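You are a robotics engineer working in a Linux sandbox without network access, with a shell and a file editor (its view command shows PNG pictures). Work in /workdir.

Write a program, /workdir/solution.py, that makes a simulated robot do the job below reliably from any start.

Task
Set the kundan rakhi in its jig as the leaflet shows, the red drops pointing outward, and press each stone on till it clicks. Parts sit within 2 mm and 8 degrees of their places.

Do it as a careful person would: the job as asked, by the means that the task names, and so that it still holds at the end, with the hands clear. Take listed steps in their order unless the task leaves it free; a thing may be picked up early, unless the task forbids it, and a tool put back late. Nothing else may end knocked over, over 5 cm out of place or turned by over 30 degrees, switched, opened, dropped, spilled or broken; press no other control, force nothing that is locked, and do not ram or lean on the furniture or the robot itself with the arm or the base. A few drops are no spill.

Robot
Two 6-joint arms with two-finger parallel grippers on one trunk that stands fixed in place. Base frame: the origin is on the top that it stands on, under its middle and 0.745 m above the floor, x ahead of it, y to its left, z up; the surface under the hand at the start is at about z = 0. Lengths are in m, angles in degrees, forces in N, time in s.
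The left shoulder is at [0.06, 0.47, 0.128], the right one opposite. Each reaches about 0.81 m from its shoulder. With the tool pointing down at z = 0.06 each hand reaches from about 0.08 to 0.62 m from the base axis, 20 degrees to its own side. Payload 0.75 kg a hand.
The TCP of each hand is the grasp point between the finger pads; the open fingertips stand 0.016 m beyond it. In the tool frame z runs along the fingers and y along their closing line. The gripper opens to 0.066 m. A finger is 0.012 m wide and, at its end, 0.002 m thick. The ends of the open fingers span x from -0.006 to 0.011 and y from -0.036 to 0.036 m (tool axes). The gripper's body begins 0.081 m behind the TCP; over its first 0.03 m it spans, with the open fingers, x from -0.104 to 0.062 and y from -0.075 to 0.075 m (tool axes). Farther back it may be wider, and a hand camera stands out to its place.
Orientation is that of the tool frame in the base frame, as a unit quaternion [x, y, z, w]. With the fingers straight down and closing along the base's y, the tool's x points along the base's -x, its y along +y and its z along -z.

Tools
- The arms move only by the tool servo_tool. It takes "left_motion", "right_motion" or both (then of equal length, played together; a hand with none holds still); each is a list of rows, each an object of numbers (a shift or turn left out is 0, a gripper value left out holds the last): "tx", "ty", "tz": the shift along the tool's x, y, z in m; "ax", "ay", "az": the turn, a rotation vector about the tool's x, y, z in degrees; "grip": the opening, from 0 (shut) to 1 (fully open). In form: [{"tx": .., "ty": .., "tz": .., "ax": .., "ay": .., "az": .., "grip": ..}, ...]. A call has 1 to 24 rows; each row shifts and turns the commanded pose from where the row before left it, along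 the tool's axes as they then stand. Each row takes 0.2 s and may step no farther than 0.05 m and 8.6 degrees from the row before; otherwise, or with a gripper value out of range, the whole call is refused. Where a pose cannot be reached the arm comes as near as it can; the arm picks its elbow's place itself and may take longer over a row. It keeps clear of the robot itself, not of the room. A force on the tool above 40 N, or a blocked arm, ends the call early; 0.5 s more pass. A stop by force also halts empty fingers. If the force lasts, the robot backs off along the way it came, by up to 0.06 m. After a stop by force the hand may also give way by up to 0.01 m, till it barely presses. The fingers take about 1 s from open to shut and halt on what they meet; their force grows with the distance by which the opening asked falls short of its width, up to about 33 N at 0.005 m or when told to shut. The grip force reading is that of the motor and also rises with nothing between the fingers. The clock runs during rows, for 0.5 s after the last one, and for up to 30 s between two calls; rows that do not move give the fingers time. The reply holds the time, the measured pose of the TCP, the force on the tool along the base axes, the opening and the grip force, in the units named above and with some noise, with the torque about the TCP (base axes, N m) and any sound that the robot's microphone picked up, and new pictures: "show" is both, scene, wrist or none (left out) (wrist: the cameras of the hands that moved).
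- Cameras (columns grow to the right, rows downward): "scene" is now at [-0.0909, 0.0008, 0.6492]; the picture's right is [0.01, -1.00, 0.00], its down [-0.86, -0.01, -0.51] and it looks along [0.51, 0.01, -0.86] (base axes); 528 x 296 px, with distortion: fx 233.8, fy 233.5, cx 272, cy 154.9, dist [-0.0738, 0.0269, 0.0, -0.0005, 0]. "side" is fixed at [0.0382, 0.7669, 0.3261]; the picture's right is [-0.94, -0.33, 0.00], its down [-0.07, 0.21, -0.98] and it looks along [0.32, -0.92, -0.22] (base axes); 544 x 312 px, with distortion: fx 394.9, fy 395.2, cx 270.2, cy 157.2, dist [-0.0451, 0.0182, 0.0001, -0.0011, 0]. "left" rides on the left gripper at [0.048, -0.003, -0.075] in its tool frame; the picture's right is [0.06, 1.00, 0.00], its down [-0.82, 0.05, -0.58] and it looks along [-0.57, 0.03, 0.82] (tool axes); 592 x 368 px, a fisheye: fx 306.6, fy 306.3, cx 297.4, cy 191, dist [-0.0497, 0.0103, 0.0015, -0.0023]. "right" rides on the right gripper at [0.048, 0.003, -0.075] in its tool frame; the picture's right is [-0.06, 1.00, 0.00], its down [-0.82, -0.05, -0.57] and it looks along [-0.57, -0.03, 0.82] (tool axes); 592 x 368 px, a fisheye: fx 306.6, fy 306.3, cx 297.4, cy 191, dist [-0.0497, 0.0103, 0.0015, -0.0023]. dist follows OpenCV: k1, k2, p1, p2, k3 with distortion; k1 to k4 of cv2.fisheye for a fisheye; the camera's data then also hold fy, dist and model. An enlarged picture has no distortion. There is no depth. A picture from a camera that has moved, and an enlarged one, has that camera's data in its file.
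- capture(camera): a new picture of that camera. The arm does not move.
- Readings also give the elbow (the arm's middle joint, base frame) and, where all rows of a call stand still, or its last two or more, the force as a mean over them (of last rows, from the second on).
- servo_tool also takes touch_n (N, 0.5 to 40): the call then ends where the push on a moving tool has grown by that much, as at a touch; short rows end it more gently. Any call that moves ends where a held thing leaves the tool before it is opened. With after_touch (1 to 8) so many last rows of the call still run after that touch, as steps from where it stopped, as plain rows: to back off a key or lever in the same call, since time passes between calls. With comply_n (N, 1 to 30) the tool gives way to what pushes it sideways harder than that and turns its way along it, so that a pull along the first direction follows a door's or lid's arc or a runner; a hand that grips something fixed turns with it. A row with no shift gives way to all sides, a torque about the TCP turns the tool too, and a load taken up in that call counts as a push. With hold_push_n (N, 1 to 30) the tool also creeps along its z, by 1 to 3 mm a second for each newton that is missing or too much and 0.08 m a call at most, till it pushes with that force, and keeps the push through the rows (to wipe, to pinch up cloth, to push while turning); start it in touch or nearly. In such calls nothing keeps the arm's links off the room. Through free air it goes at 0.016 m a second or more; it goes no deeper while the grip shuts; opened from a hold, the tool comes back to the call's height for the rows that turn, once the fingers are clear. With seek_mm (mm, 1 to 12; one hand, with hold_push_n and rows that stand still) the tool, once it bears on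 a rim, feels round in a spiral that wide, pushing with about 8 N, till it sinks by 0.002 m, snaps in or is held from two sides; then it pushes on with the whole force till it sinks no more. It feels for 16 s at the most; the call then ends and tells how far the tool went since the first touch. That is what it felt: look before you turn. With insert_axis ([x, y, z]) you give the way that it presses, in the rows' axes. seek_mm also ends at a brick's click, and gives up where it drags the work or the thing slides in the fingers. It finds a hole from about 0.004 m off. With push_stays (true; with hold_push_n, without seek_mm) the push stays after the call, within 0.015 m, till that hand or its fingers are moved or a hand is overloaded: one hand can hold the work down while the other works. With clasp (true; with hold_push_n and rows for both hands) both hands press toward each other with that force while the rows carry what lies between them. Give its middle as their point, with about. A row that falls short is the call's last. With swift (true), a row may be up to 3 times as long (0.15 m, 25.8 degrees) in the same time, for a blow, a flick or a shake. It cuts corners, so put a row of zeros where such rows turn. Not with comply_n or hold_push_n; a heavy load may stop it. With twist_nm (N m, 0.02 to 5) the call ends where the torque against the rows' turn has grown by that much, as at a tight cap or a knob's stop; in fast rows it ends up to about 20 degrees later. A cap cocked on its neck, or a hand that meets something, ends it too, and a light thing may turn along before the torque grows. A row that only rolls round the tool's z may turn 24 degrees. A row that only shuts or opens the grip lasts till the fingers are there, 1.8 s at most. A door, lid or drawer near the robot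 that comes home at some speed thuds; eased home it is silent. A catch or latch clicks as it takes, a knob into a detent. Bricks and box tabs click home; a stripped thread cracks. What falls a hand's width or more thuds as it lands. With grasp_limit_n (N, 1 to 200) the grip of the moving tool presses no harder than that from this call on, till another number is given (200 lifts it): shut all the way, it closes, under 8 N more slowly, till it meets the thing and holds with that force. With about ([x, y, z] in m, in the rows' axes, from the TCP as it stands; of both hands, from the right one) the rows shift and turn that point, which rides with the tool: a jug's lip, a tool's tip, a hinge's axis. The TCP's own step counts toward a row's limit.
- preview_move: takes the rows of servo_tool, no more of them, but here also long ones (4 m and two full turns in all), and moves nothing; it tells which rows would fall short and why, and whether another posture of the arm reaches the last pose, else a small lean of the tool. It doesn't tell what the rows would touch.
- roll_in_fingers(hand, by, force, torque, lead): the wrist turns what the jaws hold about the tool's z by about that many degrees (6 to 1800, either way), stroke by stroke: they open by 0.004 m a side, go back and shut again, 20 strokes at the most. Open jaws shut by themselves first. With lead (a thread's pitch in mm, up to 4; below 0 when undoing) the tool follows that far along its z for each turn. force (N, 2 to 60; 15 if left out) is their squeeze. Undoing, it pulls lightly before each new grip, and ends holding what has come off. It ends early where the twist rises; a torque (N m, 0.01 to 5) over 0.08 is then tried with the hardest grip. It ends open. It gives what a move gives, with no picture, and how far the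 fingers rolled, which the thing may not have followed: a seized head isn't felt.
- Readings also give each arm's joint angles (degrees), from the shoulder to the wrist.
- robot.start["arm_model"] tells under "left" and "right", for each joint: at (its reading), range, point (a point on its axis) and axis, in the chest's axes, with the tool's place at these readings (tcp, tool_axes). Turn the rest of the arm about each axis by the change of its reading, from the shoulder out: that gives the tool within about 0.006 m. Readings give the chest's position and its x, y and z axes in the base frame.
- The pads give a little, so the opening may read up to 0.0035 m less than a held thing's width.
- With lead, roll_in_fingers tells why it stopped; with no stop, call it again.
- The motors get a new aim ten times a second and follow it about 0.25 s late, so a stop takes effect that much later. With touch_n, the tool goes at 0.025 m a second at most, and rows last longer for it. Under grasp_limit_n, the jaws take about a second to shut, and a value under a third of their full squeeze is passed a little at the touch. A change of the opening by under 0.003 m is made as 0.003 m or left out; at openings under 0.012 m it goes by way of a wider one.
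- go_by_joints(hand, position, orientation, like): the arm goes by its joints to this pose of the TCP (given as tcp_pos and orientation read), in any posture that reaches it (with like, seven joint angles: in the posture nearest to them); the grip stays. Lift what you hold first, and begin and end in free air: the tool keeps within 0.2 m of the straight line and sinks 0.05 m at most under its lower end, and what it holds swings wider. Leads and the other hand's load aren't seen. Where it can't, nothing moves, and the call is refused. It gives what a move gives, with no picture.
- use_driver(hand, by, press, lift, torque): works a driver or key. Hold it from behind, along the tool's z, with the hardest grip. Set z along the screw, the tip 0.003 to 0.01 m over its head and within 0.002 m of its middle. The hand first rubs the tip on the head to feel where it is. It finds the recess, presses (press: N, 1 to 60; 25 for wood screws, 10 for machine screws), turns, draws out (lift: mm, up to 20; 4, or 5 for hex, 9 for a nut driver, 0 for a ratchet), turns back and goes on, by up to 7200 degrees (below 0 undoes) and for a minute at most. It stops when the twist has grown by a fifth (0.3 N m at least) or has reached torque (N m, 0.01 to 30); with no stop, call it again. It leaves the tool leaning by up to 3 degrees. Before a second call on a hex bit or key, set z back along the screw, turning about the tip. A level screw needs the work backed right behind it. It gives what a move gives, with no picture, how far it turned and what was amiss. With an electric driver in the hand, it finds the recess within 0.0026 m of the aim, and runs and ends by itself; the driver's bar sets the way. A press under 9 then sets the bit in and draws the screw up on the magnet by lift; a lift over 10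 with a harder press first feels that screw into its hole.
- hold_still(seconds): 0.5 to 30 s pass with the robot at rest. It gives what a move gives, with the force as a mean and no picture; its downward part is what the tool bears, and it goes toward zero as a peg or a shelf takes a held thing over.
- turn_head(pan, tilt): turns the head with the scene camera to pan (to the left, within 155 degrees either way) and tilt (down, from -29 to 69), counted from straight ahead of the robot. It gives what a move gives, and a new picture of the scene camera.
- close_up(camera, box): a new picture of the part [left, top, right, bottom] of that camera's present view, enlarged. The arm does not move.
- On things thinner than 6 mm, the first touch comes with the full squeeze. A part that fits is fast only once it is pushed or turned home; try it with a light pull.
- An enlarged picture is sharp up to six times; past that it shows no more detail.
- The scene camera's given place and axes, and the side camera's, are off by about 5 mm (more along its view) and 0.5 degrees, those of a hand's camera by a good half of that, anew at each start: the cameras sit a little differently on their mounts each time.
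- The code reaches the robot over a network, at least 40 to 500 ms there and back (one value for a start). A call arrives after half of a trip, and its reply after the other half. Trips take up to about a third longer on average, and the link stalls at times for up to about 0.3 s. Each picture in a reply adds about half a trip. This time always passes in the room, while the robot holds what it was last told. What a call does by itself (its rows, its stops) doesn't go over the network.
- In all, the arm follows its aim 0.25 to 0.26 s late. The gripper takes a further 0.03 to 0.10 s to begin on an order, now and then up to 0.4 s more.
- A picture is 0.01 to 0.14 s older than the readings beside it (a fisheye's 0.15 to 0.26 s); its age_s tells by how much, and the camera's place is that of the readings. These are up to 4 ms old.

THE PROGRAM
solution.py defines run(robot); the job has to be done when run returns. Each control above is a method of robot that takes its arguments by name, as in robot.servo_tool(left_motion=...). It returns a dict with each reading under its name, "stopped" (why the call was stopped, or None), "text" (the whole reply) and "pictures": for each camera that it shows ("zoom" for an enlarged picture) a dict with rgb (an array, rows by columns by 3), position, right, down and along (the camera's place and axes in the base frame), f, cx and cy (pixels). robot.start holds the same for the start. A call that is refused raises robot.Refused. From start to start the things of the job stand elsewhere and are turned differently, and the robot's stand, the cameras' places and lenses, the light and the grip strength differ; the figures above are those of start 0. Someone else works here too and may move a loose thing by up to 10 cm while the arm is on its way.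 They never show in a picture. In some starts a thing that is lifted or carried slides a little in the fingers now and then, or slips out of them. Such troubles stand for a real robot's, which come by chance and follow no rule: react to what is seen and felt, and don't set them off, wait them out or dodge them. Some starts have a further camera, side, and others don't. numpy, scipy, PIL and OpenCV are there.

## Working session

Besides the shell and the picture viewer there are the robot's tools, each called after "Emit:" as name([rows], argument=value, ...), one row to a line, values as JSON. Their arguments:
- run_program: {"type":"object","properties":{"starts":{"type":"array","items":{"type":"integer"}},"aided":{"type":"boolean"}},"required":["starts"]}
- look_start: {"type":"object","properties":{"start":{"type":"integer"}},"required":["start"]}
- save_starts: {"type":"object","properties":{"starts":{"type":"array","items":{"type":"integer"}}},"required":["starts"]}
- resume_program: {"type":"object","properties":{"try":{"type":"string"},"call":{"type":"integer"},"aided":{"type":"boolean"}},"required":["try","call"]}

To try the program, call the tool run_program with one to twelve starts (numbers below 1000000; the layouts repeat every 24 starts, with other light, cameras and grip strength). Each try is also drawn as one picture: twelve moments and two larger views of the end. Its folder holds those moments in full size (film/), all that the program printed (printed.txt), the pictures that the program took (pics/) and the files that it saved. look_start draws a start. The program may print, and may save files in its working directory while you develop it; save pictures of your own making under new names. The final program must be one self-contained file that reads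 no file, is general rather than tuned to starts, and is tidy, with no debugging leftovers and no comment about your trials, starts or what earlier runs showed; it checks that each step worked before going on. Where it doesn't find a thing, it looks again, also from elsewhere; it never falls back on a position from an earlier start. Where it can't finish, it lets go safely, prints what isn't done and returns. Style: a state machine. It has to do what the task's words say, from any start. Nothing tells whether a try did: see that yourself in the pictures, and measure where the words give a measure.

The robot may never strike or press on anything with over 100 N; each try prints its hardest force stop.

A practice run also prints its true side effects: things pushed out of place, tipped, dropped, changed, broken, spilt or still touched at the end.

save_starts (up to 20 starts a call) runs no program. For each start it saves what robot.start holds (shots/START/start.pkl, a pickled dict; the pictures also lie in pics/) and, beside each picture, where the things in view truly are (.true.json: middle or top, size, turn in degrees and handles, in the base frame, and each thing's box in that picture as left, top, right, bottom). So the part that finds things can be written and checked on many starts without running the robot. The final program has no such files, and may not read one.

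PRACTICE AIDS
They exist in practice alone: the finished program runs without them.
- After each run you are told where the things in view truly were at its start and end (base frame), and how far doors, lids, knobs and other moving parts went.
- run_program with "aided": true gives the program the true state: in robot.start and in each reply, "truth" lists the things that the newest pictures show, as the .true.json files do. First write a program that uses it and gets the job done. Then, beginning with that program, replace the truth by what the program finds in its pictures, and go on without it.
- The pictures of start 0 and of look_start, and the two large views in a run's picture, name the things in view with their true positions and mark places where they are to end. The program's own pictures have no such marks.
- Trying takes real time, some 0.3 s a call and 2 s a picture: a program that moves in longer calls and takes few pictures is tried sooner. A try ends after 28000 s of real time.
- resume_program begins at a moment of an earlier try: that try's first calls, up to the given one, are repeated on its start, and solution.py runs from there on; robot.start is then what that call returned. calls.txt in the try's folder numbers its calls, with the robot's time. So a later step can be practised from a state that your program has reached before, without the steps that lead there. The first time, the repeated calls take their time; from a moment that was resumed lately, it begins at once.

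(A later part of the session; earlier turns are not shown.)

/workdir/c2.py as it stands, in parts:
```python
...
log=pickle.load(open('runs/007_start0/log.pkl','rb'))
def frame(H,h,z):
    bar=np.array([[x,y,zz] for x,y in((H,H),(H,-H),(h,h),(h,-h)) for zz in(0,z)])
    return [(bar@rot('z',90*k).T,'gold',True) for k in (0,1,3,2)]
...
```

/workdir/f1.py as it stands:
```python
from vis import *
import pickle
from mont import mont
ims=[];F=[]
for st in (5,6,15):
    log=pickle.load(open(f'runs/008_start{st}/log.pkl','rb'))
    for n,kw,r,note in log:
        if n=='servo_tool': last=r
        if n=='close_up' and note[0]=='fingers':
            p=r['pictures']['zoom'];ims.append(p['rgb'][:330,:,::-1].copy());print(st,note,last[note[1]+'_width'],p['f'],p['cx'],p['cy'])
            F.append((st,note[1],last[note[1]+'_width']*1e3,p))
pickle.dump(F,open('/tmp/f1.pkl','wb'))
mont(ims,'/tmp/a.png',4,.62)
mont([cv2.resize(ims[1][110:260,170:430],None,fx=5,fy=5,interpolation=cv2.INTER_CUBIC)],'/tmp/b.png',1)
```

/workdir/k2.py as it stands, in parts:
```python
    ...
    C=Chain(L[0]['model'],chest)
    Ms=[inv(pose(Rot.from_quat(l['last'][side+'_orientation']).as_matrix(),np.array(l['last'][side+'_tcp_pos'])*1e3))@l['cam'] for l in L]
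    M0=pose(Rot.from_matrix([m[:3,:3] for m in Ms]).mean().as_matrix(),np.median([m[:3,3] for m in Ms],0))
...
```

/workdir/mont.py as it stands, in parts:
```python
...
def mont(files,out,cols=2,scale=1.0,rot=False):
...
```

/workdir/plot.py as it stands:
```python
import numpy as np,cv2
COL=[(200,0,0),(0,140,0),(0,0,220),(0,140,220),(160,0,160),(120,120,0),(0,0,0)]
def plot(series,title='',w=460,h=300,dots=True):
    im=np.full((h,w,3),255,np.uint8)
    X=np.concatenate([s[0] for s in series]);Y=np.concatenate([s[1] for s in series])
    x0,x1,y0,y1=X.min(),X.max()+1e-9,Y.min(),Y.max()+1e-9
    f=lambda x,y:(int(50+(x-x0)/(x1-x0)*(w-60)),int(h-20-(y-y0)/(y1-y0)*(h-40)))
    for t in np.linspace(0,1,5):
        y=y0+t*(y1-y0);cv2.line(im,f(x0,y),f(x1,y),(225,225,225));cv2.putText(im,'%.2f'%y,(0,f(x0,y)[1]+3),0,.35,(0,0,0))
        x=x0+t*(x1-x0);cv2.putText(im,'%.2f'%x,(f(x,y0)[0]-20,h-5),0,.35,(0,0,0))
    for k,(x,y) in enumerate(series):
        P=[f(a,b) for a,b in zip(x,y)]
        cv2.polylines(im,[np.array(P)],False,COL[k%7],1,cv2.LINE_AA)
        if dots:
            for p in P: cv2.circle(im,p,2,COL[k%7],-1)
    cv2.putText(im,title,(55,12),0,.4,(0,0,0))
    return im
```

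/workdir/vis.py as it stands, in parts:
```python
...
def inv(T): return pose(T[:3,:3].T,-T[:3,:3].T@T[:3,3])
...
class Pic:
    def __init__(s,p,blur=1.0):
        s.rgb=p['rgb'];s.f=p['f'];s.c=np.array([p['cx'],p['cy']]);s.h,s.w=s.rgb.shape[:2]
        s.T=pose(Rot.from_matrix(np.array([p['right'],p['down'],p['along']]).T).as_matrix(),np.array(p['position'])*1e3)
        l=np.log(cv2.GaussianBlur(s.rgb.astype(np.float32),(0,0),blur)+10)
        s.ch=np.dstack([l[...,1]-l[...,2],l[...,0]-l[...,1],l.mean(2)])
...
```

View /tmp/a.png

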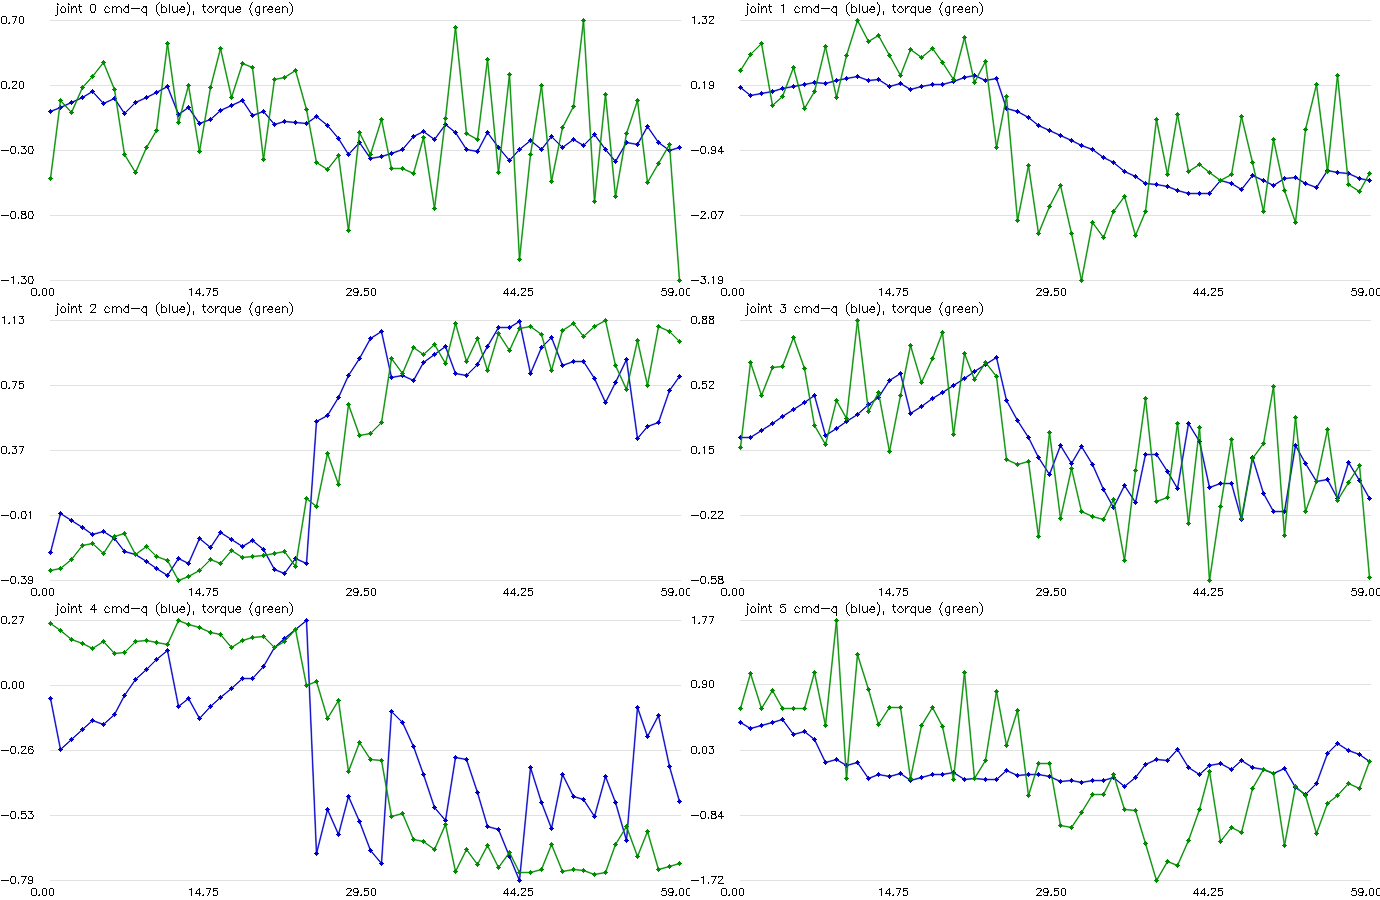

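```bash
mkdir -p /workdir/src /workdir/old && cd /workdir && mv an*.py c1.py c2.py calib.py e[0-9].py k1.py k2.py f1.py kin.py lib0.py vis.py tab.py old/ && cp mont.py plot.py old/ && cat > src/a_geometry.py <<'EOF'
"""Sets the kundan rakhi in its jig, part by part in the leaflet's order.

Lengths are in millimetres; poses are 4 x 4 matrices. Every position comes from
fitting a model of the thing to an enlarged picture of a hand camera.
"""
from dataclasses import dataclass, field
from functools import cached_property
from itertools import product

import cv2
import numpy as np
from scipy.spatial.transform import Rotation

DEGREE = np.pi / 180


# ------------------------------------------------------------------ geometry

def pose(rotation=np.eye(3), at=(0, 0, 0)):
    matrix = np.eye(4)
    matrix[:3, :3] = rotation
    matrix[:3, 3] = at
    return matrix


def shift(x=0.0, y=0.0, z=0.0):
    return pose(at=(x, y, z))


def motion(vector):
    """The pose for three shifts and a rotation vector."""
    return pose(cv2.Rodrigues(np.array(vector[3:], float))[0], vector[:3])


def vector_of(matrix):
    return np.r_[matrix[:3, 3], Rotation.from_matrix(matrix[:3, :3]).as_rotvec()]


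def turn(x=0.0, y=0.0, z=0.0):
    """The pose for a rotation vector in degrees."""
    return motion([0, 0, 0, x * DEGREE, y * DEGREE, z * DEGREE])


def inverse(matrix):
    return pose(matrix[:3, :3].T, -matrix[:3, :3].T @ matrix[:3, 3])


def carry(matrix, points):
    return np.asarray(points, float) @ matrix[:3, :3].T + matrix[:3, 3]


def adjoint(matrix):
    """Carries a small motion from a frame into the frame in which its pose is given."""
    rotation = matrix[:3, :3]
    lever = np.cross(matrix[:3, 3], rotation.T).T
    return np.block([[rotation, lever], [np.zeros((3, 3)), rotation]])


def heading(matrix):
    return np.arctan2(matrix[1, 0] - matrix[0, 1], matrix[0, 0] + matrix[1, 1]) / DEGREE


def lean(matrix):
    return np.arccos(np.clip(matrix[2, 2], -1, 1)) / DEGREE


def levelled(matrix):
    return shift(*matrix[:3, 3]) @ turn(z=heading(matrix))


def spread(shifts, turns):
    """A covariance from three shifts (mm) and three turns (degrees)."""
    return np.diag(np.r_[np.ones(3) * shifts, np.ones(3) * turns * DEGREE] ** 2)


def wrapped(angle, period=360.0):
    return (angle + period / 2) % period - period / 2


DOWN = turn(y=180)
EOF
cat > src/b_shapes.py <<'EOF'


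# -------------------------------------------------------------------- shapes

# What a surface looks like in any light: log(green / blue), log(red / green), log(brightness).
TONES = {
    "mat": (0, 0, 0), "table": (0, 0, 1), "finger": (0, 0, 0), "wood": (0.4, 0.3, 0),
    "gold": (0.85, 0.3, 0), "felt": (-0.7, 1.5, 0), "red": (-0.2, 1.3, 0),
    "white": (0, 0, 0), "green": (0.7, -0.9, 0), "unknown": (np.nan,) * 3,
}


@dataclass
class Solid:
    """A convex piece; the outline of a traced one is looked for in pictures."""
    corners: np.ndarray
    surface: str
    traced: bool = True


def moved(solids, matrix):
    return [Solid(carry(matrix, s.corners), s.surface, s.traced) for s in solids]


def untraced(solids):
    return [Solid(s.corners, s.surface, False) for s in solids]


def circle(radius, count=32):
    angles = np.arange(count) * 2 * np.pi / count
    return radius * np.c_[np.cos(angles), np.sin(angles)]


def square(half):
    return half * np.array([[1.0, 1], [-1, 1], [-1, -1], [1, -1]])


def pear(radius, tip):
    start = np.arccos(radius / tip)
    angles = np.linspace(start, 2 * np.pi - start, 24)
    return np.vstack([radius * np.c_[np.cos(angles), np.sin(angles)], [tip, 0]])


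def loft(surface, *layers, at=(0, 0), traced=True):
    """The solid spanned by outlines at given heights."""
    return Solid(np.vstack([np.c_[outline + at, np.full(len(outline), height)]
                            for outline, height in layers]), surface, traced)


def row_of_gems(half, count):
    side = np.c_[np.full(count - 1, half), np.linspace(-half, half, count)[:-1], np.zeros(count - 1)]
    return np.vstack([carry(turn(z=90 * k), side)[:, :2] for k in range(4)])


def frame_shape(outer, inner, height):
    bar = np.array([[outer, outer], [outer, -outer], [inner, inner], [inner, -inner]])
    return [solid for k in range(4)
            for solid in moved([loft("gold", (bar, 0), (bar, height))], turn(z=90 * k))]


def gem_border(outer, inner, height, row, count, radius, top, surface):
    gem = circle(radius, 8)
    return frame_shape(outer, inner, height) + [
        loft(surface, (gem, height), (gem, height + 0.3), (0.55 * gem, top), at=at)
        for at in row_of_gems(row, count)]


def chain_border(outer, inner, height, radius, middle):
    layers = [(circle(radius * np.cos(rise), 10), middle + radius * np.sin(rise)) for rise in (0, 0.6, 1.2)]
    rows = np.vstack([row_of_gems(outer - radius, 17), row_of_gems(inner + radius, 15)])
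    return frame_shape(outer, inner, height) + [loft("gold", *layers, at=at) for at in rows]


def stone_shape(cup, gem, surface, rim=5.6, girdle=5.7, top=8.2):
    return [loft("gold", (cup, 0), (cup, rim)),
            loft(surface, (gem, girdle), (gem, girdle + 0.3), (0.52 * gem, top))]


def finger_shape(width):
    """Both fingers in the tool frame."""
    tip = [[6, 0, 16], [6, 1.7, 16], [-6, 0, 16], [-6, 1.7, 16]]
    root = [[30, 0, -40], [30, 30, -40], [-6, 0, -40], [-6, 30, -40]]
    corners = np.array(tip + root, float) + [0, width / 2, 0]
    return [Solid(corners * [1, side, 1], "finger") for side in (1, -1)]


STEP = 3.2
STEP_HALVES = (16.5, 12.2, 7.9)
STUD_HEIGHT = 3.25
POST_TOP = 13.4
STUD_RADII = {"drop": 28.5, "green": 37.55}
DISC_RADIUS = 43.0


def backing_shape():
    """The backing in its jig; z is 0 on the felt, x runs through a green stone's stud."""
    def stud(at, foot):
        return loft("gold", (circle(2, 16), foot), (circle(2, 16), foot + STUD_HEIGHT - 0.8),
                    (circle(1.2, 16), foot + STUD_HEIGHT), at=at)

    diamond = turn(z=45)
    disc = circle(DISC_RADIUS, 96)
    solids = [loft("wood", (circle(50, 48), -3), traced=False), loft("felt", (disc, 0), (disc, -3))]
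    for k in range(4):
        lug = square(1) * [2.5, 10.5] + [45.3, 0]
        tie = square(1) * [6, 3] + [48, 0]
        solids += moved([loft("unknown", (lug, -3), (lug, 1), traced=False)], turn(z=45 + 90 * k))
        solids += moved([loft("unknown", (tie, -3), (tie, 0.5), traced=False)], turn(z=90 * k))
        solids += moved([stud((STUD_RADII["green"], 0), 0)], turn(z=90 * k))
        solids += moved([stud((STUD_RADII["drop"], 0), 0)], turn(z=45 + 90 * k))
    for level, half in enumerate(STEP_HALVES, 1):
        solids += moved([loft("felt", (square(half), level * STEP), traced=False)], diamond)
    post = loft("gold", (square(2.5), 3 * STEP), (square(2.5), POST_TOP - 0.6), (square(1.9), POST_TOP))
    return solids + moved([post], diamond) + [stud((0, 0), POST_TOP)]


BACKING = backing_shape()


@dataclass
class Kind:
    """A kind of part. Its frame lies in its underside, on the axis of its hole."""
    name: str
    shape: list
    half: float
    period: float
    is_stone: bool


KINDS = {kind.name: kind for kind in (
    Kind("crystal", gem_border(22, 17.54, 2.9, 19.72, 11, 1.73, 4.86, "white"), 22, 90, False),
    Kind("chain", chain_border(17.5, 13.3, 2.9, 1.05, 3.8), 17.5, 90, False),
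    Kind("ruby", gem_border(13, 9.04, 2.9, 11.08, 7, 1.63, 4.8, "red"), 13, 90, False),
    Kind("tile", gem_border(8.5, 2.63, 3.7, 7.0, 8, 0.55, 4.2, "red"), 8.5, 90, False),
    Kind("white", stone_shape(circle(5.2), circle(4.25, 8), "white"), 5.2, 45, True),
    Kind("drop", stone_shape(pear(5.2, 10.34), pear(4.1, 8.5), "red"), 5.2, 360, True),
    Kind("green", stone_shape(circle(5.2), circle(4.25, 8), "green"), 5.2, 45, True),
)}
EOF
cat > src/c_vision.py <<'EOF'


# -------------------------------------------------------------------- vision

class View:
    """An enlarged picture with the pose of its camera."""

    def __init__(self, picture):
        self.focal = picture["f"]
        self.centre = np.array([picture["cx"], picture["cy"]])
        self.size = np.array(picture["rgb"].shape[1::-1])
        self.camera = camera_pose(picture)
        self.colour = cv2.GaussianBlur(picture["rgb"].astype(np.float32), (0, 0), 1.0)
        red, green, blue = np.log(self.colour + 10).transpose(2, 0, 1)
        self.tone = np.dstack([green - blue, red - green, (red + green + blue) / 3])

    def project(self, points):
        """Pixels of points in the base frame."""
        seen = carry(inverse(self.camera), points)
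        return seen[..., :2] / np.maximum(seen[..., 2:], 5) * self.focal + self.centre

    def on_level(self, pixel, height):
        """The point at a given height that a pixel shows."""
        ray = self.camera[:3, :3] @ np.r_[(pixel - self.centre) / self.focal, 1]
        return self.camera[:3, 3] + ray * (height - self.camera[2, 3]) / ray[2]

    def pixels_per_mm(self, point):
        return self.focal / carry(inverse(self.camera), point)[2]

    @cached_property
    def slopes(self):
        """Gradients of the tones at half size, by tone and direction."""
        small = cv2.pyrDown(self.tone)
        return np.array([[cv2.Sobel(small[..., k], -1, dx, 1 - dx, scale=1 / 8) for dx in (1, 0)]
                         for k in range(3)])


def camera_pose(picture):
    axes = np.array([picture["right"], picture["down"], picture["along"]]).T
    return pose(Rotation.from_matrix(axes).as_matrix(), np.array(picture["position"]) * 1000)


@dataclass
class Outline:
    """Points on the visible outline of solids, with the change of tone expected across each."""
    points: np.ndarray
    pixels: np.ndarray
    normals: np.ndarray
    channels: np.ndarray
    contrasts: np.ndarray


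def outline_of(view, solids, ground="mat", spacing=4.0):
    solids = sorted(solids, key=lambda s: s.corners[:, 2].max())
    corners = np.vstack([s.corners for s in solids])
    pixels = view.project(corners)
    labels = np.zeros(view.size[::-1], np.int32)
    samples, first = [np.zeros((0, 6))], 0
    for label, solid in enumerate(solids, 1):
        own = pixels[first:first + len(solid.corners)]
        if (own.max(0) > 0).all() and (own.min(0) < view.size).all():
            hull = first + cv2.convexHull(own.astype(np.float32), returnPoints=False)[:, 0]
            cv2.fillConvexPoly(labels, np.round(pixels[hull] * 16).astype(np.int32), label, cv2.LINE_8, 4)
            if solid.traced:
                after = np.roll(hull, -1)
                sides = pixels[after] - pixels[hull]
                lengths = np.hypot(*sides.T)
                ends = np.r_[0, np.cumsum(lengths)]
                count = max(6, int(ends[-1] / spacing))
                along = (np.arange(count) + 0.5) * ends[-1] / count
                side = np.searchsorted(ends, along) - 1
                share = (along - ends[side]) / lengths[side]
                normals = sides[side, ::-1] * [1, -1] / lengths[side, None]
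                samples.append(np.c_[np.full(count, label), hull[side], after[side], share, normals])
        first += len(solid.corners)
    samples = np.vstack(samples)
    label, start, end = samples[:, :3].astype(int).T
    points = corners[start] + (corners[end] - corners[start]) * samples[:, 3:4]
    normals, at = samples[:, 4:], view.project(points)

    def label_at(distance):
        x, y = np.clip(np.round(at + normals * distance), 0, view.size - 1).astype(int).T
        return labels[y, x]

    tones = np.array([TONES[ground]] + [TONES[s.surface] for s in solids])
    beyond = label_at(2)
    change = tones[beyond] - tones[label]
    channels = np.where(abs(change[:, 0]) >= 0.3, 0, np.where(abs(change[:, 1]) >= 0.6, 1, 2))
    contrasts = change[np.arange(len(change)), channels]
    keep = ((at > 6) & (at < view.size - 7)).all(1) & (abs(contrasts) > 0.2)
    keep &= (label_at(-2) == label) & (beyond < label)
    keep &= (tones[label_at(-3.5)] == tones[label]).all(1) & (tones[label_at(3.5)] == tones[beyond]).all(1)
    return Outline(points[keep], at[keep], normals[keep], channels[keep], contrasts[keep])


def profiles(image, pixels, normals, steps):
    """The image along each normal."""
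    tangents = normals[:, ::-1] * [1, -1]
    total = 0
    for aside in (-1, 1):
        at = ((pixels + aside * tangents)[:, None] + normals[:, None] * steps[:, None]).astype(np.float32)
        total = total + cv2.remap(image, at[..., 0], at[..., 1], cv2.INTER_LINEAR,
                                  borderMode=cv2.BORDER_REPLICATE)
    return total / 2


def peak_of(slope, weight):
    """Place and height of the best peak in each row, counted from the row's middle."""
    rows = np.arange(len(slope))
    inner = slope[:, 1:-1]
    merit = np.where((inner >= slope[:, :-2]) & (inner > slope[:, 2:]), weight, 0)
    best = merit.argmax(1) + 1
    before, top, after = slope[rows, best - 1], slope[rows, best], slope[rows, best + 1]
    nudge = np.clip(0.5 * (before - after) / np.minimum(before - 2 * top + after, -1e-9), -0.5, 0.5)
    return best + nudge - (slope.shape[1] - 1) / 2, np.where(merit.max(1) > 0, top, 0)


def edges_near(view, outline, reach):
    """How far each edge lies from the outline, in pixels, and how clear it is."""
    rows = np.arange(len(outline.pixels))
    steps = np.arange(-reach - 2.0, reach + 3)
    tone = profiles(view.tone, outline.pixels, outline.normals, steps)[rows, :, outline.channels]
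    slope = (tone[:, 2:] - tone[:, :-2]) / 2 / outline.contrasts[:, None]
    nearness = np.exp(-0.5 * (steps[2:-2] / reach) ** 2)
    gaps, strength = peak_of(slope, np.minimum(slope[:, 1:-1], 0.25) * nearness)

    # Tones shift an edge toward its darker side; the colours themselves place it truly.
    colour = profiles(view.colour, outline.pixels + outline.normals * gaps[:, None],
                      outline.normals, np.arange(-4.0, 5))
    inside, outside = colour[:, 0], colour[:, -1]
    outer = outside / np.maximum(np.linalg.norm(outside, axis=1, keepdims=True), 1e-6)
    own = inside - outer * (inside * outer).sum(1, keepdims=True)
    own = np.where(outline.channels[:, None] == 2, inside - outside, own)
    amount = np.einsum("nsc,nc->ns", colour, own)
    slope = amount[:, :-2] - amount[:, 2:]
    nudge, height = peak_of(slope, slope[:, 1:-1])
    clear = np.where((strength > 0.05) & (height > 0), np.minimum(strength / 0.15, 1), 0)
    return gaps + np.where(clear > 0, nudge, 0), clear


def best_shift(view, outline, reach):
    """The shift in pixels, up to reach, that lays the outline best on edges, and its merit."""
    half = int(reach / 2) + 1
    if len(outline.pixels) < 12:
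        return np.zeros(2), 0.0
    slopes = np.pad(view.slopes, [(0, 0), (0, 0), (half, half), (half, half)])
    chosen = np.arange(0, len(outline.pixels), max(1, len(outline.pixels) // 150))
    merit = 0
    for k in chosen:
        x, y = np.round(outline.pixels[k] / 2).astype(int)
        window = slopes[outline.channels[k], :, y:y + 2 * half + 1, x:x + 2 * half + 1]
        normal = (outline.normals[k] / outline.contrasts[k]).astype(np.float32)
        merit = merit + np.clip(window[0] * normal[0] + window[1] * normal[1], -0.1, 0.2)
    _, best, _, at = cv2.minMaxLoc(merit)
    return 2.0 * (np.array(at) - half), best / len(chosen) / 0.2


@dataclass
class Fit:
    pose: np.ndarray
    information: np.ndarray
    support: float
    edges: int


EDGE_NOISE = 1.5


def fit_shape(view, shape, guess, covariance, around=(), ground="mat", start=None, reaches=(8, 5, 3, 3)):
    """The pose at which a shape's outline lies on the picture's edges, given a guess and its covariance."""
    place = guess if start is None else start
    prior = np.linalg.inv(covariance)
    for reach in reaches:
        outline = outline_of(view, moved(shape, place) + untraced(around), ground)
        if len(outline.pixels) < 12:
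            return Fit(place, np.zeros((6, 6)), 0.0, 0)
        gaps, clear = edges_near(view, outline, reach)
        goals = outline.pixels + outline.normals * gaps[:, None]
        points = carry(inverse(place), outline.points)
        for round_ in range(4):
            relative = inverse(view.camera) @ place
            seen = carry(relative, points)
            flat = seen[:, :2] / seen[:, 2:]
            misses = ((flat * view.focal + view.centre - goals) * outline.normals).sum(1)
            pull = np.c_[outline.normals, -(flat * outline.normals).sum(1)] * view.focal / seen[:, 2:]
            pull = pull @ relative[:3, :3]
            jacobian = np.c_[pull, np.cross(points, pull)]
            scale = max(1.0, reach / (2 + round_))
            weights = clear / (1 + (misses / scale) ** 2) ** 2 / EDGE_NOISE ** 2
            information = jacobian.T @ (jacobian * weights[:, None])
            gradient = jacobian.T @ (weights * misses) + prior @ vector_of(inverse(guess) @ place)
            place = place @ motion(-np.linalg.solve(information + prior, gradient))
    on_edge = (clear > 0) & (abs(misses) < 1.5)
    return Fit(place, information, on_edge.mean(), on_edge.sum())


def find_shape(view, shape, guess, covariance, reach, headings=(0,), rises=(0,), around=(), ground="mat"):
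    """As fit_shape, after a search within reach (mm) of the guess over given turns and heights."""
    middle = guess[:3, 3]
    trials = []
    for angle, rise in product(headings, rises):
        trial = shift(*view.on_level(view.project(middle), middle[2] + rise) - middle) @ guess @ turn(z=angle)
        outline = outline_of(view, moved(shape, trial) + untraced(around), ground)
        step, merit = best_shift(view, outline, reach * view.pixels_per_mm(middle))
        found = view.on_level(view.project(middle) + step, trial[2, 3])
        trials.append((merit, pose(trial[:3, :3], found)))
    start = max(trials, key=lambda trial: trial[0])[1]
    return fit_shape(view, shape, guess, covariance, around, ground, start)
EOF
cat > dev.py <<'EOF'
import sys,glob,json,pickle,time,os
import numpy as np,cv2
from mont import mont
from plot import plot
np.set_printoptions(precision=2,suppress=True,linewidth=200)
for _f in sorted(glob.glob('/workdir/src/[a-z]_*.py')): exec(compile(open(_f).read(),_f,'exec'))
def draw(view,solids,ground='mat',z=1.0,reach=3):
    o=outline_of(view,solids,ground)
    im=cv2.resize(np.clip(255*(view.colour/255)**.75,0,255).astype(np.uint8)[...,::-1],None,fx=z,fy=z,interpolation=cv2.INTER_CUBIC)
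    if len(o.pixels)==0: return im
    d,w=edges_near(view,o,reach)
    for k,u in enumerate(o.pixels):
        col=(0,255,0) if (w[k]>0 and abs(d[k])<1.5) else (255,80,0)
        cv2.circle(im,tuple(np.round(((u+.5)*z-.5)*4).astype(int)),4,col,-1,cv2.LINE_AA,2)
    return im
def deg(v): return np.r_[v[:3],np.degrees(v[3:])]
EOF
cat > f2.py <<'EOF'
from dev import *
from scipy.optimize import least_squares
F=pickle.load(open('/tmp/f1.pkl','rb'))
MOUNT={(5,'left'):[-0.5,4.,-1.7],(5,'right'):[1.53,2.0,0.4],(6,'left'):[2.5,2.8,-.8],(6,'right'):[-3.4,-3.1,-4.8],(15,'left'):[.4,-1.6,-4.6],(15,'right'):[1.45,.35,-.6]}
M0={}
for st in(5,6,15):
    r=pickle.load(open(f'runs/008_start{st}/log.pkl','rb'))[0][2]
    for s in('left','right'):
        M0[st,s]=inverse(pose(Rotation.from_quat(r[s+'_orientation']).as_matrix(),np.array(r[s+'_tcp_pos'])*1e3))@camera_pose(r['pictures'][s])
keys=list(MOUNT)
P0=dict(xa=6,za=16,t=1.5,xb=-6,zb=16,y0=0,xf=30,yf=32,xr=-6,yr=2)
names=list(P0)
def shape(P,w):
    c=np.array([[P['xa'],0,P['za']],[P['xa'],P['t'],P['za']],[P['xb'],0,P['zb']],[P['xb'],P['t'],P['zb']],[P['xf'],P['yr'],-40],[P['xf'],P['yf'],-40],[P['xr'],P['yr'],-40],[P['xr'],P['yf'],-40]],float)+[0,w/2+P['y0'],0]
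    return np.vstack([c,c*[1,-1,1]])
x=np.r_[list(P0.values()),np.concatenate([np.r_[MOUNT[k],0,0,0] for k in keys])].astype(float);x0=x.copy()
def cam(x,k):
    v=x[10+6*keys.index(k):][:6];return M0[k]@motion(np.r_[v[:3],v[3:]*DEGREE])
views=[View(f[3]) for f in F]
for reach in(40,25,15,8,5,3,3):
    obs=[]
    for (st,s,w,_),v in zip(F,views):
        v.camera=cam(x,(st,s));V=shape(dict(zip(names,x)),w)
        o=outline_of(v,[Solid(V[:8],'finger'),Solid(V[8:],'finger')],'table');d,c=edges_near(v,o,reach)
        c=c*(o.pixels[:,1]<290)
        # barycentric on best edge
        E=[(i,j) for i in range(16) for j in range(i) if i//8==j//8];I,Jx=np.array(E).T
        dd=V[Jx]-V[I];t=np.clip(((o.points[:,None]-V[I])*dd).sum(2)/(dd**2).sum(1),0,1)
        e=np.linalg.norm(V[I]+t[...,None]*dd-o.points[:,None],axis=2).argmin(1)
        obs.append((I[e],Jx[e],t[np.arange(len(e)),e][:,None],o.pixels+o.normals*d[:,None],o.normals,c))
    def res(x):
        R=[]
        for (st,s,w,_),v,(i,j,t,g,n,c) in zip(F,views,obs):
            v.camera=cam(x,(st,s));V=shape(dict(zip(names,x)),w)
            R.append(((v.project(V[i]*(1-t)+V[j]*t)-g)*n).sum(1)*c)
        return np.r_[np.concatenate(R),(x-x0)[:10]/[5,5,5,5,5,2,20,20,20,20],(x-x0)[10:]/np.tile([.2,.7,.7,.3,.3,.3],6)/3]
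    x=least_squares(res,x,loss='soft_l1',f_scale=max(.5,reach/5)).x
    print(reach,dict(zip(names,x[:10].round(2).tolist())),np.median(abs(res(x))))
print((x-x0)[10:].reshape(6,6))
ims=[]
for (st,s,w,_),v in zip(F,views):
    v.camera=cam(x,(st,s));V=shape(dict(zip(names,x)),w);ims.append(draw(v,[Solid(V[:8],'finger'),Solid(V[8:],'finger')],'table'))
mont([ims[i] for i in(0,1,3,4,6,7)],'/tmp/a.png',3,.8)
EOF
python3 f2.py
```

```text
40 {'xa': 7.75, 'za': 24.69, 't': 1.78, 'xb': -2.02, 'zb': 16.03, 'y0': 0.24, 'xf': 29.04, 'yf': -41.79, 'xr': -12.22, 'yr': 1.79} 0.07749103671154092
25 {'xa': 7.54, 'za': 15.86, 't': -1.0, 'xb': -6.0, 'zb': 16.0, 'y0': 2.73, 'xf': 23.43, 'yf': -47.94, 'xr': -6.0, 'yr': 8.14} 0.0
15 {'xa': 8.59, 'za': 18.13, 't': -2.12, 'xb': -6.0, 'zb': 16.0, 'y0': 2.08, 'xf': 24.07, 'yf': -50.72, 'xr': -6.0, 'yr': 14.0} 0.0
8 {'xa': 9.15, 'za': 16.81, 't': -1.68, 'xb': -6.0, 'zb': 16.0, 'y0': 1.67, 'xf': 22.69, 'yf': -54.05, 'xr': -6.0, 'yr': 19.12} 0.0
5 {'xa': 9.82, 'za': 15.6, 't': -1.18, 'xb': -6.0, 'zb': 16.0, 'y0': 1.51, 'xf': 21.57, 'yf': -58.16, 'xr': -6.0, 'yr': 22.86} 0.0
3 {'xa': 9.98, 'za': 15.27, 't': -1.17, 'xb': -6.0, 'zb': 16.0, 'y0': 1.49, 'xf': 21.24, 'yf': -58.5, 'xr': -6.0, 'yr': 23.8} 0.0
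3 {'xa': 9.98, 'za': 15.29, 't': -1.12, 'xb': -6.0, 'zb': 16.0, 'y0': 1.48, 'xf': 21.3, 'yf': -57.52, 'xr': -6.0, 'yr': 23.65} 0.0
[[ 0.1  -0.74  0.08  0.01  0.26  0.32]
 [-0.16 -0.62  0.37 -0.1  -0.17 -0.39]
 [-0.66 -0.88  0.44 -0.15  0.57 -0.36]
 [ 0.16  0.57  0.16  0.07 -0.14  0.02]
 [-0.91  2.24 -2.92 -0.12  0.25 -0.27]
 [ 0.23  0.19 -0.04  0.06 -0.24  0.09]]
```

View /tmp/a.png

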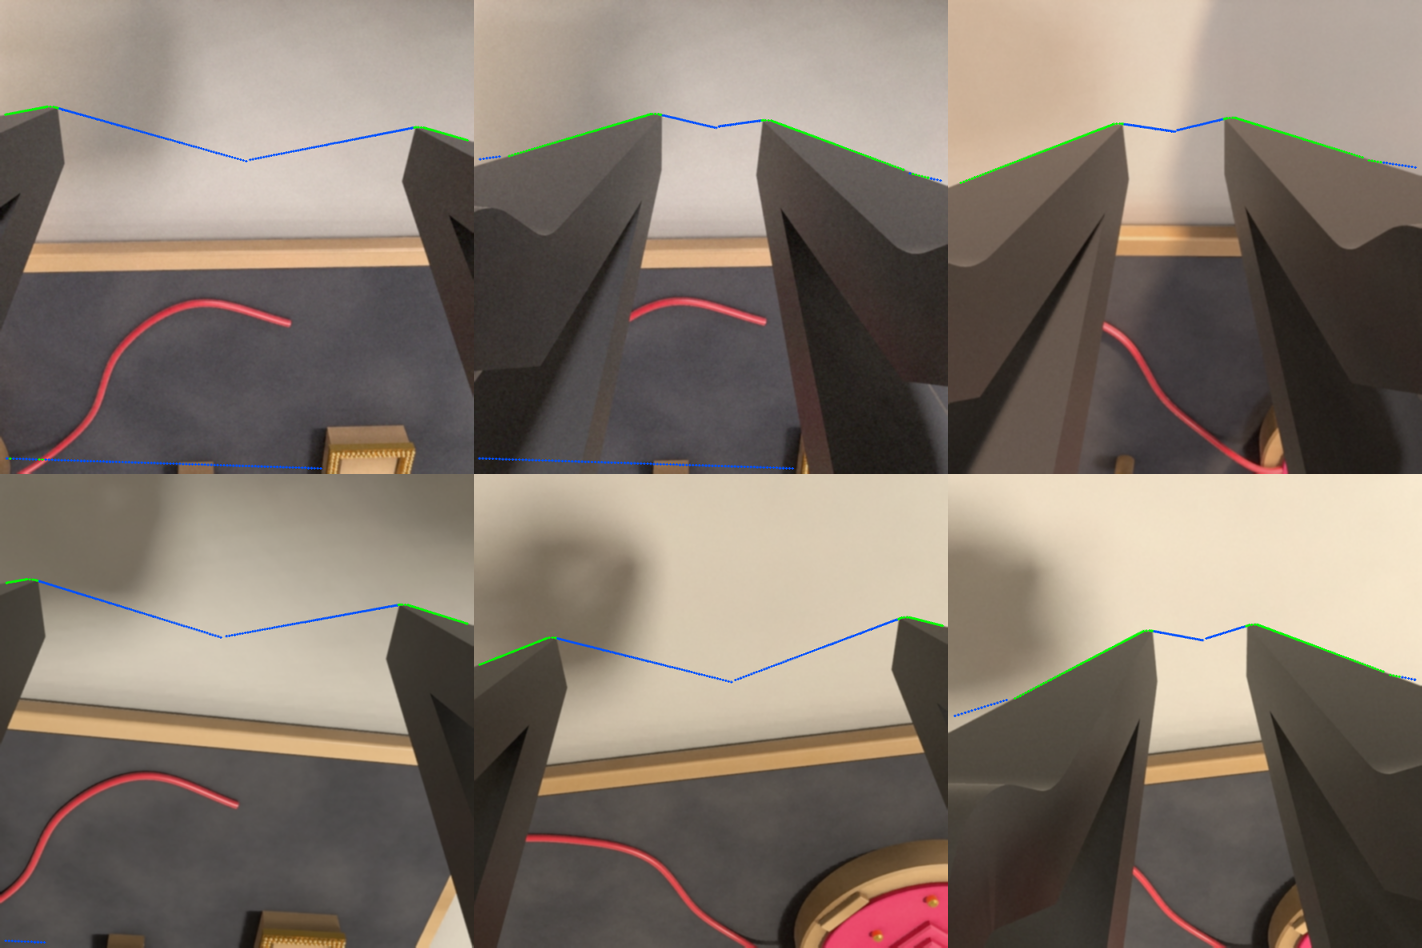

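```bash
cd /workdir && python3 - <<'EOF'
import re
s=open('f2.py').read()
s=s.replace("P0=dict(xa=6,za=16,t=1.5,xb=-6,zb=16,y0=0,xf=30,yf=32,xr=-6,yr=2)","P0=dict(xa=6,za=16,t=1.5,xb=-6,zb=16,y0=0,xf=30,yf=25,xr=-6,yr=2)")
s=s.replace("for reach in(40,25,15,8,5,3,3):","""for k,f in enumerate(F[:2]):
    v=views[k];v.camera=cam(x,(5,'left'))
def tri(us):
    from numpy.linalg import lstsq
    def r(p): return np.concatenate([views[k].project(p+[0,F[k][2]/2,0]*np.array(1) if s>0 else p*[1,-1,1]-[0,F[k][2]/2,0])-u for k,s,u in us])
    return least_squares(r,np.array([0,0,16.])).x
print('B',tri([(0,-1,[72,134]),(0,1,[519,159]),(1,-1,[234,143]),(1,1,[361,151])]))
print('C',tri([(0,-1,[80,203]),(0,1,[502,226]),(1,-1,[234,213]),(1,1,[353,219])]))
for reach in(25,15,10,8,5,3,3):""")
s=s.replace("[5,5,5,5,5,2,20,20,20,20]","np.array([.3,.3,.1,.3,.3,.1,1,.2,1,.3])*(1 if reach>9 else 10)")
open('f2.py','w').write(s)
EOF
python3 f2.py
```

```text
B [ 8.71  0.31 16.24]
C [-1.16  0.18 15.74]
25 {'xa': 5.53, 'za': 22.65, 't': 1.58, 'xb': -4.03, 'zb': 13.97, 'y0': 0.17, 'xf': 26.66, 'yf': 24.81, 'xr': -15.9, 'yr': 2.81} 0.0
15 {'xa': 5.9, 'za': 16.8, 't': 1.47, 'xb': -3.9, 'zb': 15.45, 'y0': 0.01, 'xf': 19.3, 'yf': 24.65, 'xr': -22.32, 'yr': 5.25} 0.035559943086608925
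10 {'xa': 6.01, 'za': 15.93, 't': 1.62, 'xb': -4.03, 'zb': 15.83, 'y0': -0.05, 'xf': 18.88, 'yf': 25.05, 'xr': -21.2, 'yr': 4.81} 0.06263532299204441
8 {'xa': 5.97, 'za': 16.14, 't': 1.5, 'xb': -4.31, 'zb': 15.31, 'y0': 0.02, 'xf': 28.51, 'yf': 25.0, 'xr': -6.13, 'yr': 2.22} 0.08790838224620512
5 {'xa': 5.98, 'za': 16.1, 't': 1.5, 'xb': -4.12, 'zb': 14.71, 'y0': -0.0, 'xf': 29.85, 'yf': 25.0, 'xr': -7.98, 'yr': 3.31} 0.09956737076972803
3 {'xa': 5.99, 'za': 16.04, 't': 1.5, 'xb': -4.05, 'zb': 14.48, 'y0': -0.0, 'xf': 29.9, 'yf': 25.0, 'xr': -8.64, 'yr': 3.56} 0.08775303610310495
3 {'xa': 5.99, 'za': 16.03, 't': 1.5, 'xb': -4.05, 'zb': 14.48, 'y0': -0.0, 'xf': 29.9, 'yf': 25.0, 'xr': -8.58, 'yr': 3.54} 0.09002556172111703
[[  1.34 -16.55   0.19 -10.86  -0.61  -0.22]
 [ -1.29 -16.13   0.67 -10.96   0.63   0.11]
 [  0.34 -16.41   0.54 -10.99  -0.23  -0.91]
 [ -0.62 -15.5    1.1  -10.59   0.46   0.48]
 [  0.21 -14.44  -2.28 -10.87  -0.56  -0.76]
 [ -0.87 -15.45   0.69 -10.76   0.57   0.57]]
```

View /tmp/a.png

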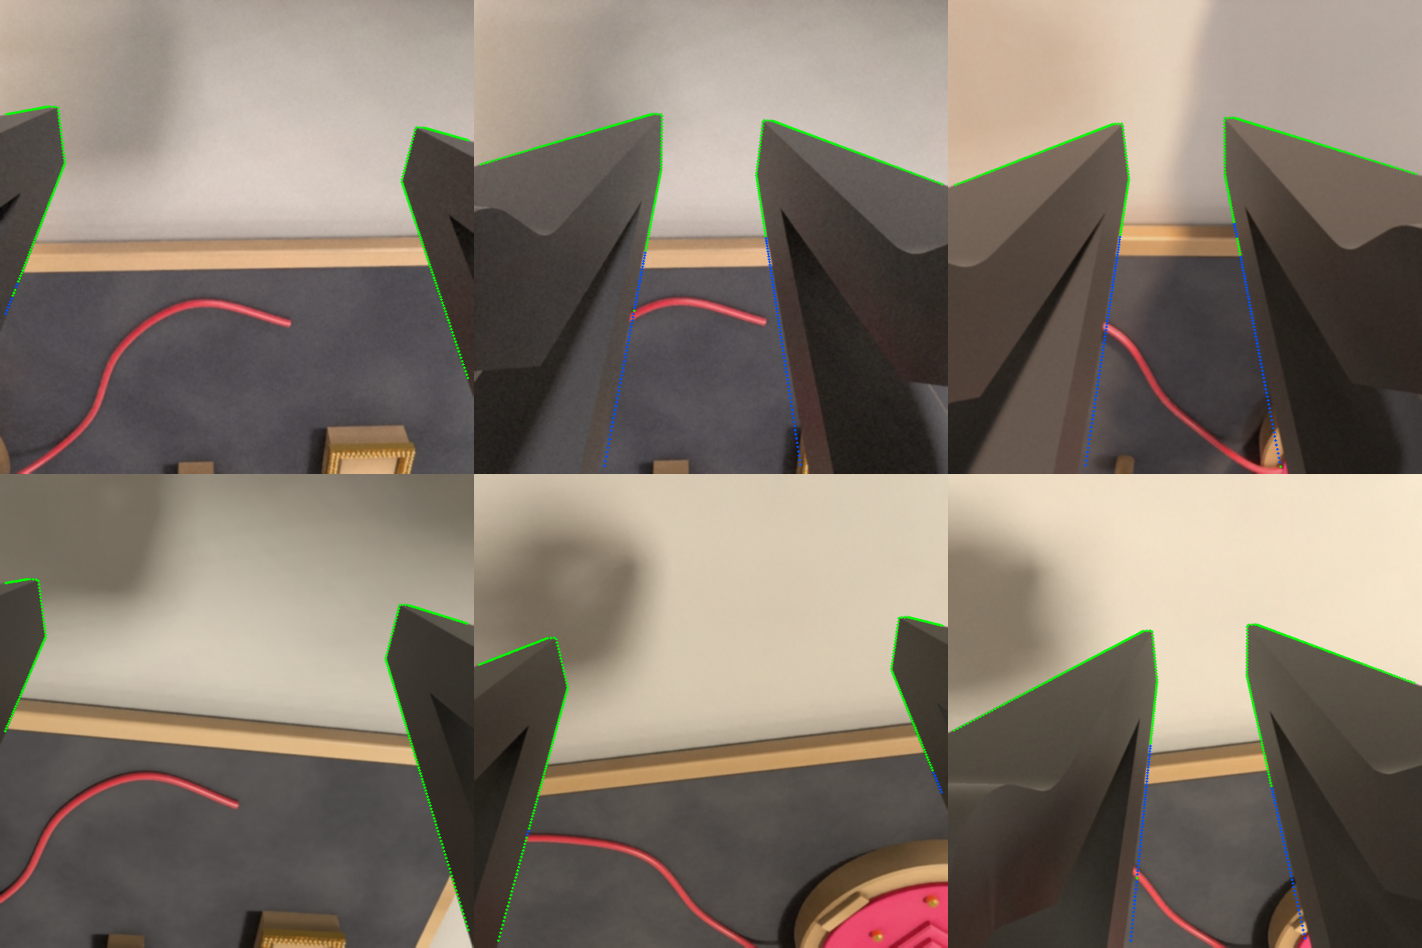

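```bash
cd /workdir && python3 - <<'EOF'
s=open('f2.py').read()
s=s.replace("P0=dict(xa=6,za=16,t=1.5,xb=-6,zb=16,y0=0,xf=30,yf=25,xr=-6,yr=2)","P0=dict(xa=8.7,za=16.2,t=1.5,xb=-1.2,zb=16,y0=0.1,xf=22,yf=25,xr=-16,yr=3.5)")
s=s.replace("np.array([.3,.3,.1,.3,.3,.1,1,.2,1,.3])*(1 if reach>9 else 10)","np.array([.3,.3,.1,.3,.3,.1,1,.2,1,.3])/(1 if reach>9 else 10)**-1")
s=s.replace("return np.r_[np.concatenate(R),","R=np.concatenate(R);fs=max(.5,reach/5);R=R/(1+(R/fs)**2)**.25/3\n        return np.r_[R,").replace("/np.tile([.2,.7,.7,.3,.3,.3],6)/3]","/np.tile([.2,.7,.7,.3,.3,.3],6)]")
s=s.replace(",loss='soft_l1',f_scale=max(.5,reach/5))",")")
s=s.replace("v=x[10+6*keys.index(k):][:6];return M0[k]@motion(np.r_[v[:3],v[3:]*DEGREE])","v=x[10+6*keys.index(k):][:6];return M0[k]@motion(np.r_[v[:3],v[3:]*DEGREE])")
s=s.replace("np.r_[MOUNT[k],0,0,0]","np.r_[MOUNT[k],-.45,0,0]")
open('f2.py','w').write(s)
EOF
python3 f2.py
```

```text
B [ 8.02  0.29 15.82]
C [-1.83  0.15 15.24]
25 {'xa': 8.9, 'za': 16.01, 't': 1.55, 'xb': -1.13, 'zb': 15.78, 'y0': 0.02, 'xf': 21.06, 'yf': 25.02, 'xr': -16.63, 'yr': 3.87} 0.03055496469668578
15 {'xa': 8.93, 'za': 15.93, 't': 1.53, 'xb': -1.15, 'zb': 15.86, 'y0': 0.01, 'xf': 21.02, 'yf': 25.02, 'xr': -16.42, 'yr': 3.8} 0.03210137867627851
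10 {'xa': 8.93, 'za': 15.93, 't': 1.53, 'xb': -1.15, 'zb': 15.87, 'y0': 0.01, 'xf': 21.02, 'yf': 25.02, 'xr': -16.43, 'yr': 3.78} 0.03193081752558421
8 {'xa': 8.75, 'za': 16.21, 't': 1.5, 'xb': -1.21, 'zb': 16.0, 'y0': 0.09, 'xf': 21.54, 'yf': 24.99, 'xr': -16.01, 'yr': 3.5} 0.05330351862361397
5 {'xa': 8.74, 'za': 16.21, 't': 1.5, 'xb': -1.21, 'zb': 16.0, 'y0': 0.09, 'xf': 21.55, 'yf': 24.99, 'xr': -16.01, 'yr': 3.5} 0.04974258640204653
3 {'xa': 8.74, 'za': 16.21, 't': 1.5, 'xb': -1.2, 'zb': 16.0, 'y0': 0.1, 'xf': 21.57, 'yf': 24.99, 'xr': -16.0, 'yr': 3.5} 0.041695169666749035
3 {'xa': 8.74, 'za': 16.21, 't': 1.5, 'xb': -1.2, 'zb': 16.0, 'y0': 0.1, 'xf': 21.57, 'yf': 24.99, 'xr': -16.0, 'yr': 3.5} 0.04179450233648366
[[ 0.08 -1.62  0.46 -0.4   0.14  0.09]
 [-0.06 -1.45  0.76 -0.49 -0.11 -0.18]
 [ 0.04 -1.57  0.76 -0.45  0.06 -0.42]
 [-0.02 -0.38  0.46 -0.37  0.03  0.08]
 [-0.12  1.12 -2.08 -0.56 -0.27 -0.34]
 [ 0.   -0.87  0.58 -0.44 -0.01  0.21]]
```

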